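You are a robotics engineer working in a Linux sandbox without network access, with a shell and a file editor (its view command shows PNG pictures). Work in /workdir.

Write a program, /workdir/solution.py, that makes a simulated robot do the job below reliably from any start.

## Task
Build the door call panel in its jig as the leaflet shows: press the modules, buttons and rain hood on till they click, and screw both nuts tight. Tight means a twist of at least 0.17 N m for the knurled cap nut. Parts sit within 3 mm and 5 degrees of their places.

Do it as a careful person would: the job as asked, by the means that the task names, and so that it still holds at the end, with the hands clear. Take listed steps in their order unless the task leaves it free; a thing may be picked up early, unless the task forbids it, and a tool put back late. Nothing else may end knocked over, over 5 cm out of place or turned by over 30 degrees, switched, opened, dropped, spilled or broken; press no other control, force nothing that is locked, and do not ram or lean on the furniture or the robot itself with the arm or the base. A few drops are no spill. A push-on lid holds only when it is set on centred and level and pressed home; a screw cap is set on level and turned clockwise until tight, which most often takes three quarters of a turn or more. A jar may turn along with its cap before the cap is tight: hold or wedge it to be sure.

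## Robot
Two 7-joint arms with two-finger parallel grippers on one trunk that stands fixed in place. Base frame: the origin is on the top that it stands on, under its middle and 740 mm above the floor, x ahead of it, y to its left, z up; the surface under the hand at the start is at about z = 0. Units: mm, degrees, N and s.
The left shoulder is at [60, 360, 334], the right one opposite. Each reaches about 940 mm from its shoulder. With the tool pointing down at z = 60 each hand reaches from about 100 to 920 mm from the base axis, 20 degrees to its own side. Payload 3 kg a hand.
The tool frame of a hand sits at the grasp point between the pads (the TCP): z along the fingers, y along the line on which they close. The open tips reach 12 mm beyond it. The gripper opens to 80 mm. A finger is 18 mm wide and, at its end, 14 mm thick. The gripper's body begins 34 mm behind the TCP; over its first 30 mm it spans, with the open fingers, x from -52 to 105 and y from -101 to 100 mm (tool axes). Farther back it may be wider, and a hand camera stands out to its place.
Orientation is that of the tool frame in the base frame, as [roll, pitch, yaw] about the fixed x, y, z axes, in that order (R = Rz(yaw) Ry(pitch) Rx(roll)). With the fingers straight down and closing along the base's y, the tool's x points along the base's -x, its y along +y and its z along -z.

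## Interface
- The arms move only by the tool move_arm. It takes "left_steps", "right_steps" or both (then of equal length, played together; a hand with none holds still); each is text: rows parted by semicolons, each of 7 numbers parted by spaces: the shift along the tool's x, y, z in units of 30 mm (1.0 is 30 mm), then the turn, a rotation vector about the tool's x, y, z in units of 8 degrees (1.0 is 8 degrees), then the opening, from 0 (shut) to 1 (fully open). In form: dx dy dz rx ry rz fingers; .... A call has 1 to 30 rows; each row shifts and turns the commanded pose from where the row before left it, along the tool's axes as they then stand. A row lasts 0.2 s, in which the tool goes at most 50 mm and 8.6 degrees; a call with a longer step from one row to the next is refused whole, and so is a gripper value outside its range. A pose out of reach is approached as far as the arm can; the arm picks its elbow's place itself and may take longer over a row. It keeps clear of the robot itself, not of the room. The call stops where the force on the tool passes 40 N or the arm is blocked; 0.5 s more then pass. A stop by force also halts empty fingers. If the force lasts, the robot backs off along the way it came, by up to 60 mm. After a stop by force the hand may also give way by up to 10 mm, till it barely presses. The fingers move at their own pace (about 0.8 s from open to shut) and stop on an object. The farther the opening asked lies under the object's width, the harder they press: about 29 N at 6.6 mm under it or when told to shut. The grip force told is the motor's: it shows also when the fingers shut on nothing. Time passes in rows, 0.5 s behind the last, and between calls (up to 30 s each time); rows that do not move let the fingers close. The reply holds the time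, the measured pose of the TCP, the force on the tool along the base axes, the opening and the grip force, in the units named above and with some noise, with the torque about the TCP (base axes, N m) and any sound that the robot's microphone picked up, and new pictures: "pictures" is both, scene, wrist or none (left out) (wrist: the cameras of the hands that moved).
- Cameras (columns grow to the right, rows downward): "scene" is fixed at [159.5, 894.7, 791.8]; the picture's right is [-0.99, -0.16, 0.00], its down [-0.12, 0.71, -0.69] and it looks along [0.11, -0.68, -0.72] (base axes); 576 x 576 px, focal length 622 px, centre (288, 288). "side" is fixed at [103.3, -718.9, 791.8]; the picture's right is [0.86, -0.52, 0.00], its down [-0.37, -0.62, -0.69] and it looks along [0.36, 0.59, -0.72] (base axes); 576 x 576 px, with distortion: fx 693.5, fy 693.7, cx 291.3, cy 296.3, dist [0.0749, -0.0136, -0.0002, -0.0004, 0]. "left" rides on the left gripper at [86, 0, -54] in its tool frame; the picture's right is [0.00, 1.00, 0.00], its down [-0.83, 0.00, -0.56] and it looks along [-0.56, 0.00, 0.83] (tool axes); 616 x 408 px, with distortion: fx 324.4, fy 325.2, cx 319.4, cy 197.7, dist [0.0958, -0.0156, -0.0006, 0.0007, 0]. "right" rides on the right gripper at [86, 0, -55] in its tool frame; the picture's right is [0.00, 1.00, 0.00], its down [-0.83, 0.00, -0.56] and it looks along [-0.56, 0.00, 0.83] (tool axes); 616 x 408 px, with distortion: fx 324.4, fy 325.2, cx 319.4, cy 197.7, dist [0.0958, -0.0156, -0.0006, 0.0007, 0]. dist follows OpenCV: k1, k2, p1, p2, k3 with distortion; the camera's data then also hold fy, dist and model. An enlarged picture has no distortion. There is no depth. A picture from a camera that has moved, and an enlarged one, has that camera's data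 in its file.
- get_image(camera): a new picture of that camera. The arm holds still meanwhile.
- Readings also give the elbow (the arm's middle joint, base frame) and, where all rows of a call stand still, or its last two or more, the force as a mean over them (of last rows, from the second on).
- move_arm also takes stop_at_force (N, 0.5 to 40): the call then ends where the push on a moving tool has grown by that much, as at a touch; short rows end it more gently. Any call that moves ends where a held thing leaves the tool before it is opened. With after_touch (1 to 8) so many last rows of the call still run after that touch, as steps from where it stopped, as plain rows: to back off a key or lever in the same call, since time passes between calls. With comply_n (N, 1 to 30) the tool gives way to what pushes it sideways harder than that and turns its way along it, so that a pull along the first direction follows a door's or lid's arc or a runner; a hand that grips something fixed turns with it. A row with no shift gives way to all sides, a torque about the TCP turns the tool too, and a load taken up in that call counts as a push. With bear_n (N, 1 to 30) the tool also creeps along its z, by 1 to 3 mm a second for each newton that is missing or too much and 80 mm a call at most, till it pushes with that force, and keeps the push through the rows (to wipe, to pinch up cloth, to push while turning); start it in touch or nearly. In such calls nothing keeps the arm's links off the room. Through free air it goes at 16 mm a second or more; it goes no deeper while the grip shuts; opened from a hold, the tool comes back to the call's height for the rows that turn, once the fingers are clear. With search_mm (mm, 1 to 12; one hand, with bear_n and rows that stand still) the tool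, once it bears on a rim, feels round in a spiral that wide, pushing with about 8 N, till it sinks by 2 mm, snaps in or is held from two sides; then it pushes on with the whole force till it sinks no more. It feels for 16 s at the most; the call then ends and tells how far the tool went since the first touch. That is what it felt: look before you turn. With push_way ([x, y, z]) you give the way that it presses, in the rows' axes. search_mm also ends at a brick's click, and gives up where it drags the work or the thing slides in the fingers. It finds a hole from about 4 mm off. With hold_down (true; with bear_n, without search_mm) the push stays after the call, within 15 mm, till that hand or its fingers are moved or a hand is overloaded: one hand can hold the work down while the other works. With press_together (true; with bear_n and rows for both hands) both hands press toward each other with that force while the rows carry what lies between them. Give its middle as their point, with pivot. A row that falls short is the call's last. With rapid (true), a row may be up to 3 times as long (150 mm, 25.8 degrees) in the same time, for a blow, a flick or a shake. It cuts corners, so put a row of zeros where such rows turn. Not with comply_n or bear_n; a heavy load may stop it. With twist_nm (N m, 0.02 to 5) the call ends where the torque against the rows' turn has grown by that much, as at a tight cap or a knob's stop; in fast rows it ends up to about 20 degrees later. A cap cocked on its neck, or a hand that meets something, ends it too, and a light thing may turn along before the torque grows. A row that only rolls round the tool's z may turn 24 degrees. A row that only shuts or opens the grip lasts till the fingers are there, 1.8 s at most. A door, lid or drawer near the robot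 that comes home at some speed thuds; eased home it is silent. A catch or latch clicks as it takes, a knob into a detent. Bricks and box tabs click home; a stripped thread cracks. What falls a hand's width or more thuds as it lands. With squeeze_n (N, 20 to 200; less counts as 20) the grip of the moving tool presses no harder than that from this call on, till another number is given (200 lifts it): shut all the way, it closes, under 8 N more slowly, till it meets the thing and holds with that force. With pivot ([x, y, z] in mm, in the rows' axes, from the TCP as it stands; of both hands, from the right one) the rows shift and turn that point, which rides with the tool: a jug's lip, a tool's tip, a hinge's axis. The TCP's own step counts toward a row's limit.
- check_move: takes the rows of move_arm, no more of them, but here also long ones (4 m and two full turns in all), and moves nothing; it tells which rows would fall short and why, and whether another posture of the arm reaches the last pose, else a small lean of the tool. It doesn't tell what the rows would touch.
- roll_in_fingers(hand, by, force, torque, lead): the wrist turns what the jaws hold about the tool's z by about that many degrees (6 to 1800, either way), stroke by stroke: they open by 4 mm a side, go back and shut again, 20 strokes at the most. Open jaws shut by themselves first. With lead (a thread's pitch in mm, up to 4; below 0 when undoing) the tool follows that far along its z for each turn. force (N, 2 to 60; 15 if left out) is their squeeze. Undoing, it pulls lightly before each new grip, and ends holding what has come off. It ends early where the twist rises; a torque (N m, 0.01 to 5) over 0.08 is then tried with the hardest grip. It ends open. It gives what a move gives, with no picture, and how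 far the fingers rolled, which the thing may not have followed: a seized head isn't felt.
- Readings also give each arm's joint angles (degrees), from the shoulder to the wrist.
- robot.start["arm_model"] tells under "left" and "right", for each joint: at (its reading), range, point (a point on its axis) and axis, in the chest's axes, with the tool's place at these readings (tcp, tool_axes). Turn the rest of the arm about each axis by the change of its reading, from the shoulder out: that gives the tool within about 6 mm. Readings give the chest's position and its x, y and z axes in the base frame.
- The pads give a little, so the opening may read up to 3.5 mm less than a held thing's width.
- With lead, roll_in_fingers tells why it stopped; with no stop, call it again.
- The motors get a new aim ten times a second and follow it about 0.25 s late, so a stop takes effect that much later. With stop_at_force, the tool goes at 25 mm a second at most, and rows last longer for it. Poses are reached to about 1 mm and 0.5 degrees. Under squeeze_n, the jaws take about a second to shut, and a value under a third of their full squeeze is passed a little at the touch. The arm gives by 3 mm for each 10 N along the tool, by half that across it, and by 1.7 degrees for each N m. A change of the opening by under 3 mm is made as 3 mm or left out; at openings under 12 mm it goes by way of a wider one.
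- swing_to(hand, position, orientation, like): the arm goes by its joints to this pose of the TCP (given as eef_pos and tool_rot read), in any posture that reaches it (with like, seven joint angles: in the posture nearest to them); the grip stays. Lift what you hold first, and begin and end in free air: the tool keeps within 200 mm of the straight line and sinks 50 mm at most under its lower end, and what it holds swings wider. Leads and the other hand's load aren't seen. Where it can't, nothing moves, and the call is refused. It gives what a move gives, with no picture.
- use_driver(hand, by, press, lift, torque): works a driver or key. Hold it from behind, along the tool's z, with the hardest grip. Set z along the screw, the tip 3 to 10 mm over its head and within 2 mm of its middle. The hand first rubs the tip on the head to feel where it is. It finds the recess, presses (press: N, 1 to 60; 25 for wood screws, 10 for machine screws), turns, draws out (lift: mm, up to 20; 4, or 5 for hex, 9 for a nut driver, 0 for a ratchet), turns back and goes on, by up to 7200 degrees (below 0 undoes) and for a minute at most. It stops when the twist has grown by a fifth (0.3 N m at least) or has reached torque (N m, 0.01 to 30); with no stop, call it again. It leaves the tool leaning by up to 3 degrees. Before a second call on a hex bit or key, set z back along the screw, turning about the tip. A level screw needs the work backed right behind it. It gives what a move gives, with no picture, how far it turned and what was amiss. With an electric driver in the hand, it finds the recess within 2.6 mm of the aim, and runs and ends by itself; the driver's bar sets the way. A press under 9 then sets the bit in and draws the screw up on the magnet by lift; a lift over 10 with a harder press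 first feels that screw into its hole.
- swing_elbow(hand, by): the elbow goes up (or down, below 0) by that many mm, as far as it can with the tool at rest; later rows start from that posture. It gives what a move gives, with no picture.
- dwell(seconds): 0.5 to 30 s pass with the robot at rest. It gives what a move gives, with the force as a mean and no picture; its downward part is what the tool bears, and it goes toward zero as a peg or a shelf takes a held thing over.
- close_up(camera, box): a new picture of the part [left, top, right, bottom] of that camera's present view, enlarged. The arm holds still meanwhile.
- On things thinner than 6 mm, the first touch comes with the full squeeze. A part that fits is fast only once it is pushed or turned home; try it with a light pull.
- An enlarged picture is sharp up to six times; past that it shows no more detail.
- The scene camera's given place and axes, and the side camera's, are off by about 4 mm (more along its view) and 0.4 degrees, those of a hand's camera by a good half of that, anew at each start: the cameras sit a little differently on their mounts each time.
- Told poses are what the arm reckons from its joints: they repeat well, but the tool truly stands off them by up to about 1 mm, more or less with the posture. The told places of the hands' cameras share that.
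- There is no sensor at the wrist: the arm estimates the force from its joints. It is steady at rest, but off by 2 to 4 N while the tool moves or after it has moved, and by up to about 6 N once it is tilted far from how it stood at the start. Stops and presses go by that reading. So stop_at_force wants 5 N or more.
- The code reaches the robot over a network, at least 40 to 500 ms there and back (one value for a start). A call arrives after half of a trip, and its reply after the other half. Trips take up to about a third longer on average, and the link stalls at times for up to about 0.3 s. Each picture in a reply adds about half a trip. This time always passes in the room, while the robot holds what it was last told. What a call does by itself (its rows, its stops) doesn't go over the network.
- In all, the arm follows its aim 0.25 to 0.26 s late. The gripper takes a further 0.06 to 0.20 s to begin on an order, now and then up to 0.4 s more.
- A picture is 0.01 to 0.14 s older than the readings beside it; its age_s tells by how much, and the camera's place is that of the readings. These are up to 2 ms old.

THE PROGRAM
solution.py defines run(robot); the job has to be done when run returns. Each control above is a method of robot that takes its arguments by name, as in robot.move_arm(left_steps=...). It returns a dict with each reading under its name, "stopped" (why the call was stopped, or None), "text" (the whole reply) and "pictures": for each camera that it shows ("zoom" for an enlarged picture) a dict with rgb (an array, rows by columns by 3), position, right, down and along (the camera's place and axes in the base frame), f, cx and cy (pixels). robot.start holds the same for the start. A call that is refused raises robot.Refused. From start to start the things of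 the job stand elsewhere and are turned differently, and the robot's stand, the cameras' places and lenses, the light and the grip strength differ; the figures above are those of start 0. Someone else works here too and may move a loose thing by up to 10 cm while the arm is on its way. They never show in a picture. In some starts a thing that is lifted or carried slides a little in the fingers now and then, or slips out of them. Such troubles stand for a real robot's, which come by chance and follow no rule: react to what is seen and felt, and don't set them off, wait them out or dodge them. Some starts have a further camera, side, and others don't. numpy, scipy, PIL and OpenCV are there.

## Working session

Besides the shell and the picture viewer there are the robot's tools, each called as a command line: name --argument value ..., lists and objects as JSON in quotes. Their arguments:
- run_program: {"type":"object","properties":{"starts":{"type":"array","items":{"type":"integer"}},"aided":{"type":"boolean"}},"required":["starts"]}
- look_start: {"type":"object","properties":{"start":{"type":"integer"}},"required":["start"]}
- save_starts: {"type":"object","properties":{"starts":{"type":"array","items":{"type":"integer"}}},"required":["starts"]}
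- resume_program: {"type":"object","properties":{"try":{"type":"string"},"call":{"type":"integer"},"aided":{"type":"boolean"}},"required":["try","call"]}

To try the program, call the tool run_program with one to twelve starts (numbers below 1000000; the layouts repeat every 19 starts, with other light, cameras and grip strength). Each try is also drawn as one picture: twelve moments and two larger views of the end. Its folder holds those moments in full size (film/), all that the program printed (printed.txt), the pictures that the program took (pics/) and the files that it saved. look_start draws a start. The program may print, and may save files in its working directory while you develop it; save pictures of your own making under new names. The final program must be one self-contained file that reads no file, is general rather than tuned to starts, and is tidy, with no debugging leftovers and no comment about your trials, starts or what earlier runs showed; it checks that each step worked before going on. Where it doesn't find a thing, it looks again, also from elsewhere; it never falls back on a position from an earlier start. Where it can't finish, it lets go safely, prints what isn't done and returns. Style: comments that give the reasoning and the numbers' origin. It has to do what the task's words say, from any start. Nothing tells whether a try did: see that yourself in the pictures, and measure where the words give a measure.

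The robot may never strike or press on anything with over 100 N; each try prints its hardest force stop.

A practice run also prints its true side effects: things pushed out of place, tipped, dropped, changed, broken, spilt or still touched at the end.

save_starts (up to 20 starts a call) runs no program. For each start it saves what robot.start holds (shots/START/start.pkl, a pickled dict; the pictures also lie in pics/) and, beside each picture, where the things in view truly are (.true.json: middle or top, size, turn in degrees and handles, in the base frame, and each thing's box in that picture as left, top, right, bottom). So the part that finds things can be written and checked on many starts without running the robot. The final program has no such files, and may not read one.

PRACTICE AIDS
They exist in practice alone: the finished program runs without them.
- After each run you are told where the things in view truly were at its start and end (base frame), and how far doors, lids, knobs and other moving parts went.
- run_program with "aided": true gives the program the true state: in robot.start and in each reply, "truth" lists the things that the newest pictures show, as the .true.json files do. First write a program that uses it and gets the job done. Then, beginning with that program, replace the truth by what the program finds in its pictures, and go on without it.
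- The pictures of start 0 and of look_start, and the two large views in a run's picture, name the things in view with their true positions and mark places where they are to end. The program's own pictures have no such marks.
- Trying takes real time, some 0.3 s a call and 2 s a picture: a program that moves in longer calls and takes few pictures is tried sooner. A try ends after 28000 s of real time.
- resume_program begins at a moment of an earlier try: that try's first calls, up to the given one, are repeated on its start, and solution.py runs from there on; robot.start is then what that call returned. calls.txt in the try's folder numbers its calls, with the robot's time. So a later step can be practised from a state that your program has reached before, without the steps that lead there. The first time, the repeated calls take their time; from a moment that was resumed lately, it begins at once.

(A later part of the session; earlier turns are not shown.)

View /tmp/m.png

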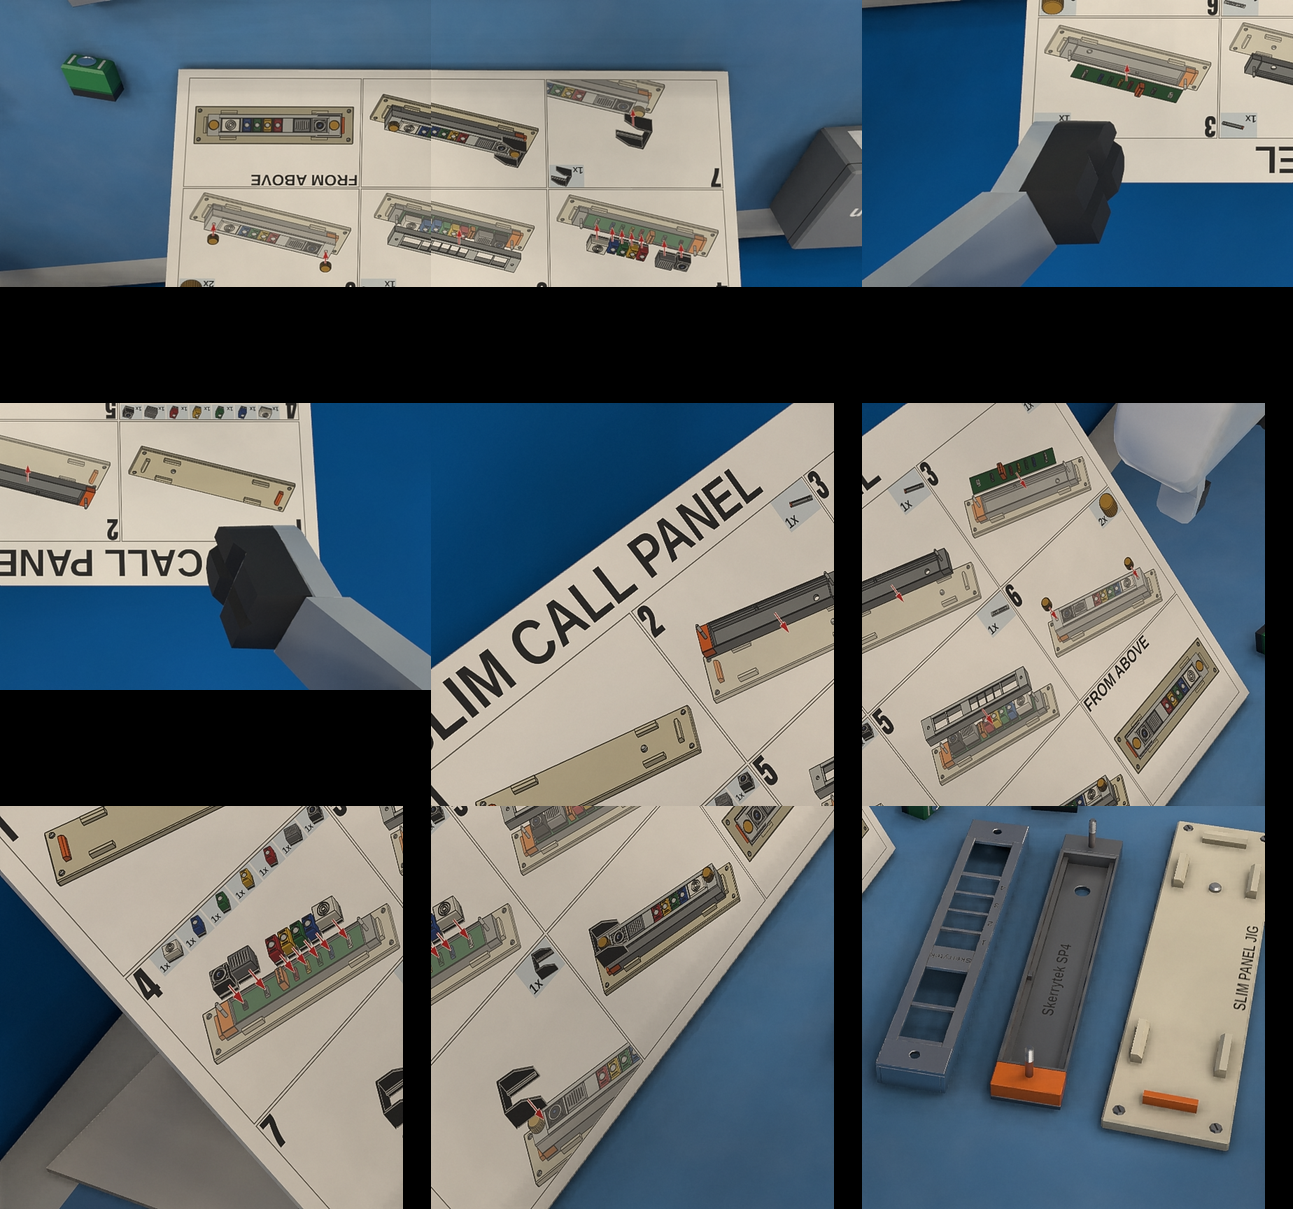

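```bash
cd /workdir && for f in x3 x4 x5 x6 x7 x8; do echo "## $f"; cat tools/$f.py; done; for r in 014 015 016 017 018; do echo "# $r"; cut -c1-260 runs/${r}_start18/printed.txt | tail -9; done
```

```text
## x3

def run(robot):
    L, R = Arm(robot, 'left'), Arm(robot, 'right')
    R.mount = shift(1.64, -1.56, 1.42) @ turn(.1, -.26, .09)
    D = shift(0, 0, 21) @ on_table(255.2, 49.0, -89.9)
    R.grip(80)
    def shot(p, az, el, d, r):
        try: R.swing(view_pose(p, d, az, el))
        except robot.Refused as e: print(e); return
        return R.zoom(np.array(p) + r * np.array(list(itertools.product((-1, 1), repeat=3))), 0)
    for az, el in ((90, 62), (130, 62), (180, 55), (40, 60)):
        shot(apply(D, [135, 0, 0]), az, el, 210, 25)
    for az, el in ((90, 62), (30, 62), (-20, 20)):
        shot([278, -227, 8], az, el, 200, 10)
    shot([455, -40, 10], 80, 62, 210, 25)
    G = pick(R, 'fascia', on_table(455, 89, -89), shift(0, 0, 18) @ turn(z=180) @ DOWN, 48)
    F = D @ shift(0, 0, 6)
    R.move(shift(0, 0, 70) @ F @ G); R.move(shift(0, 0, 35) @ F @ G, step=10); R.st('hover')
    H = look(R, 'fascia', R.pose @ inverse(G), FREE, tag='held'); G = inverse(H) @ R.pose
    R.move(shift(0, 0, 30) @ F @ G, step=5)
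    R.move(shift(0, 0, -3) @ F @ G, step=2, stop_at_force=8); R.st('down')
    print('part vs place', difference(F, R.pose @ inverse(G)))
    R.grip(60); R.st('open')
    R.move(shift(0, 0, 120) @ R.aim, step=20)
    F = look(R, 'fascia', F, FREE, tag='placed')
    for x in (130, -130):
        v = shot(apply(D, [x, 0, 20]), 90, 50, 210, 30)
        print(ypr(fit_pose(SHAPES['fascia'], F, [v], FREE)[0]))
## x4

def run(robot):
    L, R = Arm(robot, 'left'), Arm(robot, 'right')
    R.mount = shift(1.64, -1.56, 1.42) @ turn(.1, -.26, .09)
    D = shift(0, 0, 21) @ on_table(255.2, 49.0, -89.9)
    R.grip(80)
    truth(robot, 'fascia', 'backplate', 'board', 'camera')
    for x in (129.5, -129.5):
        shot(R, apply(D, [x, 0, 35]), 90, 0, 190, 10)
        shot(R, apply(D, [x, 0, 25]), 90, 25, 190, 20)
    shot(R, apply(D, [129, 0, 25]), 180, 66, 210, 25)
## x5

def run(robot):
    L, R = Arm(robot, 'left'), Arm(robot, 'right')
    R.gap = 0
    R.mount = shift(1.64, -1.56, 1.42) @ turn(.1, -.26, .09)
    D = shift(0, 0, 21) @ on_table(255.2, 49.0, -89.9)
    truth(robot, 'fascia', 'backplate')
    R.move(rest=4, bear_n=8, search_mm=4); R.st('search'); print(R.reply['text'][-500:])
    truth(robot, 'fascia', 'backplate')
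    R.grip(60); R.st('open')
    R.move(shift(0, 0, 120) @ R.aim, step=20)
    truth(robot, 'fascia', 'backplate')
    for az, el in ((90, 62), (130, 62), (180, 55), (90, 0)):
        shot(R, apply(D, [130, 0, 20]), az, el, 210, 25)
    G = pick(R, 'nut', on_table(278, -227, -90), shift(0, 0, 15) @ turn(z=180) @ DOWN, 24)
    print(fmt(G))
## x6

def run(robot):
    L, R = Arm(robot, 'left'), Arm(robot, 'right')
    R.gap = 0
    R.mount = shift(1.64, -1.56, 1.42) @ turn(.1, -.26, .09)
    T = shift(254.3, -81.5, 46.5 + 15) @ turn(z=90) @ DOWN
    R.move(shift(0, 0, 40) @ T); R.move(shift(0, 0, 14) @ T, step=8); R.st('hover')
    R.move(shift(0, 0, -2) @ T, step=1.5, stop_at_force=6); R.st('down'); truth(robot, 'nut', 'fascia')
    R.move(rest=4, bear_n=5); R.st('bear'); truth(robot, 'nut')
    for i in range(4):
        R.reply = robot.roll_in_fingers(hand='right', by=360, force=30, torque=0.25, lead=1.0); R.aim = R.pose; R.st('roll'); print(R.reply['text'][-400:]); truth(robot, 'nut', 'backplate')
    R.gap = 40
    R.move(shift(0, 0, 60) @ R.aim, step=10)
    shot(R, [254.3, -81.5, 50], 130, 62, 210, 20)
## x7

def run(robot):
    L, R = Arm(robot, 'left'), Arm(robot, 'right')
    T = shift(255.2, -80.6, 62.4) @ turn(z=120) @ DOWN
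    R.move(shift(0, 0, 80) @ R.aim, step=10)
    R.swing(shift(0, 0, 80) @ T); print(R.read('joint angles'))
    R.move(shift(0, 0, 20) @ T); R.move(T, step=5)
    for k in range(10):
        R.grip(0, squeeze_n=40); R.st('shut')
        for i in range(4):
            R.move(R.aim @ turn(z=30) @ shift(0, 0, 1 / 12), twist_nm=0.45, rate=4); R.st('turn')
            if R.reply['stopped']: break
        truth(robot, 'nut'); print(R.read('joint angles'))
        if R.reply['stopped']: break
        R.grip(34)
        R.move(R.aim @ turn(z=-120), rate=8)
    for i in range(15):
        R.move(R.aim @ turn(z=2), rest=2); R.st('creep')
        if i % 2 == 0: truth(robot, 'nut')
    truth(robot, 'nut', 'backplate')
## x8

def run(robot):
    L, R = Arm(robot, 'left'), Arm(robot, 'right')
    R.grip(34)
    R.move(R.aim @ turn(z=-60))
    R.grip(0, squeeze_n=200); R.st('shut')
    for i in range(10):
        R.move(R.aim @ turn(z=2), rest=2); R.st('creep')
    truth(robot, 'nut')
    R.grip(40)
    R.move(shift(0, 0, 80) @ R.aim, step=10)
    R.swing(shift(400, -600, 400) @ turn(z=-35) @ DOWN); print(R.read('joint angles'))
    H = on_table(69, -212, 42)
    L.reply = R.reply
    L.swing(shift(250, -100, 300) @ turn(z=-70) @ DOWN)
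    for name, base in (('back', shift(-26, 0, 36) @ turn(z=90)), ('sides', shift(-10, 0, 34))):
        for flip in (0, 180):
            for lean in (-30, 0, 30):
                T = H @ base @ turn(y=lean) @ turn(z=flip) @ DOWN
                rows, _ = L.rows([T], step=4000, rate=400)
                t = robot.check_move(left_steps='; '.join(' '.join('%.5f' % v for v in r) for r in rows))['text']
                print(name, flip, lean, t[:260])
# 014
open 504.6 [254.3, 47.2, 44.5, 180.0, -0.2, -89.8] F [0.5, -0.9, -1.1] M [0.05, -0.03, 0.1] o 59.8 0.0 []
{'name': 'panel backplate', 'centre': [255.0, 49.0, 31.0], 'size': [284.0, 48.0, 43.0], 'yaw': -90.0, 'tilt': 0, 'foot_top_z': [10.0, 53.0]}
{'name': 'panel fascia', 'centre': [255.0, 50.0, 36.0], 'size': [284.0, 48.0, 20.0], 'yaw': -90.0, 'tilt': 0, 'foot_top_z': [26.0, 46.0]}
look  nut 1 [277.63, -227.56, 0.0, 0.0, 0.0, -90.55] moved [-0.37 -0.56  0.    0.   -0.   -0.55] support 0.66
at grasp 529.7 [277.2, -227.6, 15.1, 179.9, 0.0, -90.7] F [-0.3, -0.4, -2.0] M [0.04, -0.14, 0.05] o 43.8 0.1 []
shut 531.1 [277.8, -227.7, 15.2, -180.0, 0.0, -90.7] F [-0.5, -0.4, -2.3] M [0.0, -0.08, 0.08] o 23.0 37.7 []
lifted 533.0 [277.5, -227.6, 95.5, -180.0, 0.0, -90.7] F [0.6, -1.5, -2.8] M [0.2, 0.05, -0.01] o 23.0 38.2 []
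look held nut 2 [276.9, -225.69, 79.48, -0.34, 1.08, -90.61] moved [-0.43  1.77 -0.83  1.08  0.33 -0.06] support 0.65
[1.6, 0.52, 16.06, -179.65, 0.14, -1.69]
# 015
right_joint angles: [97.9, 33.9, -54.3, 139.8, -122.7, -32.8, 86.1]
right_elbow: [97.0, -137.1, 569.1]
chest position: [0.1, 0.1, 334.1]
chest axes: [[1.0, 0.0, 0.0], [0.0, 1.0, 0.0], [0.0, 0.0, 1.0]]
stops so far: 2, the hardest at 145 N
fingers rolled: 360.0
strokes: 3
{'name': 'panel backplate', 'centre': [256.0, 50.0, 31.0], 'size': [284.0, 48.0, 43.0], 'yaw': -90.0, 'tilt': 0, 'foot_top_z': [10.0, 53.0]}
{'name': 'knurled cap nut', 'centre': [257.0, -79.0, 54.0], 'size': [24.0, 23.0, 13.0], 'yaw': -2.0, 'tilt': 0, 'foot_top_z': [48.0, 61.0]}
# 016
creep 668.7 [255.6, -79.9, 62.5, 179.9, -0.2, -121.1] F [-0.5, 0.6, -1.8] M [0.03, -0.05, 0.06] o 22.9 37.8 []
{'name': 'panel backplate', 'centre': [256.0, 49.0, 31.0], 'size': [284.0, 48.0, 43.0], 'yaw': -90.0, 'tilt': 0, 'foot_top_z': [10.0, 53.0]}
{'name': 'knurled cap nut', 'centre': [256.0, -80.0, 54.0], 'size': [24.0, 23.0, 13.0], 'yaw': -33.0, 'tilt': 0, 'foot_top_z': [48.0, 61.0]}
creep 670.3 [255.7, -79.9, 62.5, 179.9, -0.2, -123.9] F [0.8, -0.5, -1.6] M [0.1, 0.08, 0.1] o 22.9 37.7 []
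creep 671.6 [255.6, -80.0, 62.4, 179.7, 0.4, -126.6] F [-1.0, 2.1, 3.3] M [-0.13, -0.21, 0.16] o 22.9 38.3 []
OUT OF REACH [256.0, -79.7, 62.6, 179.79, -0.24, -130.0]
creep 672.6 [255.6, -80.0, 62.4, 179.7, 0.4, -126.6] F [-1.0, 2.2, 3.3] M [-0.13, -0.21, 0.16] o 22.9 37.9 ['right hand out of reach, approached as far as the arm can: row 1 (row 1: joint 6, 7 at its end (1 is at the shoulder); short by 2.0 mm and 3.0 degrees'
{'name': 'panel backplate', 'centre': [256.0, 49.0, 31.0], 'size': [284.0, 48.0, 43.0], 'yaw': -90.0, 'tilt': 0, 'foot_top_z': [10.0, 53.0]}
{'name': 'knurled cap nut', 'centre': [256.0, -80.0, 54.0], 'size': [24.0, 23.0, 13.0], 'yaw': -38.0, 'tilt': 0, 'foot_top_z': [48.0, 61.0]}
# 017
{'name': 'knurled cap nut', 'centre': [255.0, -79.0, 52.0], 'size': [24.0, 23.0, 13.0], 'yaw': -15.0, 'tilt': 0, 'foot_top_z': [46.0, 59.0]}
{'name': 'knurled cap nut', 'centre': [359.0, -431.0, 7.0], 'size': [24.0, 23.0, 13.0], 'yaw': 85.0, 'tilt': 0, 'foot_top_z': [0.0, 13.0]}
creep 790.1 [254.5, -79.9, 62.6, 180.0, 0.0, -114.9] F [1.4, -0.4, -1.8] M [0.19, 0.07, 0.04] o 22.6 37.8 []
creep 791.5 [254.5, -79.9, 62.6, -180.0, 0.0, -117.1] F [1.1, -0.6, -1.5] M [0.06, 0.11, -0.01] o 22.4 37.6 []
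{'name': 'knurled cap nut', 'centre': [255.0, -79.0, 52.0], 'size': [24.0, 23.0, 13.0], 'yaw': -15.0, 'tilt': 0, 'foot_top_z': [46.0, 59.0]}
{'name': 'knurled cap nut', 'centre': [359.0, -431.0, 7.0], 'size': [24.0, 23.0, 13.0], 'yaw': 85.0, 'tilt': 0, 'foot_top_z': [0.0, 13.0]}
{'name': 'panel backplate', 'centre': [256.0, 50.0, 31.0], 'size': [284.0, 48.0, 43.0], 'yaw': -90.0, 'tilt': 0, 'foot_top_z': [10.0, 53.0]}
{'name': 'knurled cap nut', 'centre': [255.0, -79.0, 52.0], 'size': [24.0, 23.0, 13.0], 'yaw': -15.0, 'tilt': 0, 'foot_top_z': [46.0, 59.0]}
{'name': 'knurled cap nut', 'centre': [359.0, -431.0, 7.0], 'size': [24.0, 23.0, 13.0], 'yaw': 85.0, 'tilt': 0, 'foot_top_z': [0.0, 13.0]}
# 018
back 180 -30 left hand would fall short: row 1 (row 1: the arm would meet the other arm; short by 178.0 mm and 19.0 degrees; no clear posture reaches the last pose from here)
back 180 0 left hand would fall short: row 1 (row 1: the arm would meet the other arm; short by 144.0 mm and 9.0 degrees; no clear posture reaches the last pose from here)
back 180 30 left hand would fall short: row 1 (row 1: the arm would meet the robot's body; short by 58.0 mm and 6.0 degrees; no clear posture reaches the last pose from here)
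sides 0 -30 left hand would fall short: row 1 (row 1: the arm would meet the other arm; short by 172.0 mm and 57.0 degrees; no clear posture reaches the last pose from here)
sides 0 0 left hand would fall short: row 1 (row 1: the arm would meet the other arm; short by 122.0 mm and 40.0 degrees; no clear posture reaches the last pose from here)
sides 0 30 left hand would fall short: row 1 (row 1: the arm would meet the robot's body; short by 41.0 mm and 13.0 degrees; no clear posture reaches the last pose from here; it does with the tool turned by [-28.0, 3.0, 11.0] degrees about the base axes)
sides 180 -30 left hand would fall short: row 1 (row 1: the arm would meet the other arm; short by 204.0 mm and 43.0 degrees; no clear posture reaches the last pose from here)
sides 180 0 left hand would fall short: row 1 (row 1: the arm would meet the other arm; short by 121.0 mm and 24.0 degrees; no clear posture reaches the last pose from here)
sides 180 30 left hand would fall short: row 1 (row 1: the arm would meet the robot's body; short by 13.0 mm and 3.0 degrees; no clear posture reaches the last pose from here; it does with the tool turned by [-19.0, -17.0, 15.0] degrees about the base axes)
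```

```bash
cd /workdir && grep -h "heard" runs/*/printed.txt | cut -c1-420 | head -8; grep -h "stopped\|Stopped" runs/*/printed.txt | cut -c1-400 | sed 's/.*o [0-9.]* [0-9.]* //' | sort | uniq -c | sort -rn | head -12; head -5 runs/017_start18/calls.txt | cut -c1-200; sed -n 1,60p tools/p3.py
```

```text
pressed 91.0 [253.6, 108.5, 59.9, -178.7, -0.3, -89.4] F [-0.6, -6.4, 21.7] M [0.01, 0.08, 0.18] o 0.0 29.4 ['heard: snap']
pressed 118.7 [254.6, -43.0, 60.6, -178.9, -0.5, -89.8] F [0.8, 0.0, -1.0] M [0.1, -0.11, 0.06] o 0.0 28.8 ['heard: snap', "stopped in row 7 (right hand): the force on the tool changed by as much as was asked; the commanded pose now lies on the row's line, as far along as the tool got"]
pressed 145.7 [252.4, 146.9, 59.7, -179.0, 0.0, -89.8] F [-4.1, -6.9, 20.2] M [-0.06, 0.13, 0.14] o 0.0 29.7 ['heard: snap']
pressed 248.3 [255.5, 36.0, 59.5, 180.0, 0.1, -89.9] F [-3.1, -6.6, 19.5] M [-0.19, 0.15, 0.24] o 0.0 29.1 ['heard: snap', 'stops so far: 1, the hardest at 145 N']
pressed 314.4 [254.9, 58.8, 59.4, -179.9, 0.1, -90.0] F [-2.5, -4.1, 17.6] M [-0.11, 0.0, 0.25] o 0.0 29.4 ['heard: snap', 'stops so far: 1, the hardest at 145 N']
pressed 378.9 [255.3, -8.2, 59.3, 179.8, 0.0, -89.8] F [-4.3, -8.5, 21.7] M [0.1, -0.22, 0.25] o 0.0 29.3 ['heard: snap', 'stops so far: 1, the hardest at 145 N']
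pressed 448.6 [256.0, 14.3, 59.4, -179.9, -0.1, -89.9] F [0.9, -1.3, -1.3] M [0.2, 0.08, 0.09] o 0.0 27.3 ['heard: snap', 'stops so far: 1, the hardest at 145 N', "stopped in row 13 (right hand): the force on the tool changed by as much as was asked; the commanded pose now lies on the row's line, as far along as the tool got"]
      9 ['stops so far: 1, the hardest at 145 N', "stopped in row 7 (right hand): the force on the tool changed by as much as was asked; the commanded pose now lies on the row's line, as far along as the tool got"]
      5 ["stopped in row 5 (right hand): the force on the tool changed by as much as was asked; the commanded pose now lies on the row's line, as far along as the tool got"]
      3 ['stops so far: 1, the hardest at 145 N', "stopped in row 8 (right hand): the force on the tool changed by as much as was asked; the commanded pose now lies on the row's line, as far along as the tool got"]
      1 stopped in row 4 (right hand): it sank and bears again, or is held from two sides; the commanded pose is now the measured one
      1 ['the right tool went since the first touch: [-1.7, -2.0, -9.8]', 'stopped in row 4 (right hand): it sank and bears again, or is held from two sides; the commanded pose is now the measured one']
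      1 ['stopped in row 8 (right hand): the torque grew by the amount asked; the commanded pose is now the measured one']
      1 ['stopped in row 3 (right hand): the torque grew by the amount asked; the commanded pose is now the measured one']
      1 ['heard: snap', 'stops so far: 1, the hardest at 145 N', "stopped in row 13 (right hand): the force on the tool changed by as much as was asked; the commanded pose now lies on the row's line, as far along as the tool got"]
      1 ['heard: snap', "stopped in row 7 (right hand): the force on the tool changed by as much as was asked; the commanded pose now lies on the row's line, as far along as the tool got"]
      1 ["stopped in row 7 (right hand): the force on the tool changed by as much as was asked; the commanded pose now lies on the row's line, as far along as t"]
      1 ["stopped in row 13 (right hand): the force on the tool changed by as much as was asked; the commanded pose now lies on the row's line, as far along as "]
1 1.5 s move_arm
2 2.8 s move_arm
3 6.0 s swing_to
4 9.1 s swing_to
5 9.3 s close_up
def run(robot):
    L, R = Arm(robot, 'left'), Arm(robot, 'right')
    def reset(a):
        t = a.reply['time']; q = a.read('joint angles'); e = a.read('elbow')
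        a.reply = robot.swing_elbow(hand=a.name, by=300)
        print('   ', q, e[2], '->', a.read('joint angles'), a.read('elbow')[2], 'dt %.1f' % (a.reply['time'] - t), difference(a.aim, a.pose), [l[:150] for l in a.reply['text'].split('\n') if not l.startswith(('left_', 'right_', 'chest', 'time', 'stops so')) and 'joints allow' not in l])
        a.aim = a.pose
    def arc(a, az, r, z, n):
        s = 1 if a.name == 'left' else -1
        p = a.aim[:3, 3] - [60, 360 * s, 0]; a0, r0, z0 = heading(p), math.hypot(*p[:2]), p[2]; R0 = a.aim.copy(); R0[:3, 3] = 0
        for t in np.linspace(0, 1, n + 1)[1:]:
            a.move(shift(60, 360 * s, 0) @ turn(z=a0 + (az - a0) * t) @ shift(r0 + (r - r0) * t, 0, z0 + (z - z0) * t) @ turn(z=-a0) @ R0); reset(a)
    L.move(shift(-80, 0, 430 - L.aim[2, 3]) @ L.aim)
    arc(L, 135, 380, 450, 5)
    R.reply = L.reply
    for p, lean in [((400, -100, 300), 0), ((330, 120, 150), 0), ((255, 380, 100), 0), ((300, 100, 100), 30), ((300, -100, 100), 0), ((500, -400, 100), 0), ((450, -150, 100), -40), ((150, -50, 120), 20), ((600, -200, 100), 0), ((300, -300, 120), 40), ((400, -100, 300), 0)]:
        R.move(shift(*p) @ turn(y=lean) @ turn(z=100) @ DOWN); print(p, lean); reset(R)
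    for p in [(400, -350, 150), (330, -50, 150), (500, -400, 150)]:
        R.move(shift(*p) @ turn(z=100) @ DOWN); q = R.read('joint angles'); t = R.reply['time']; T = R.aim
        R.swing(T); print('swing', q, R.read('joint angles'), R.reply['time'] - t, difference(T, R.pose))
```

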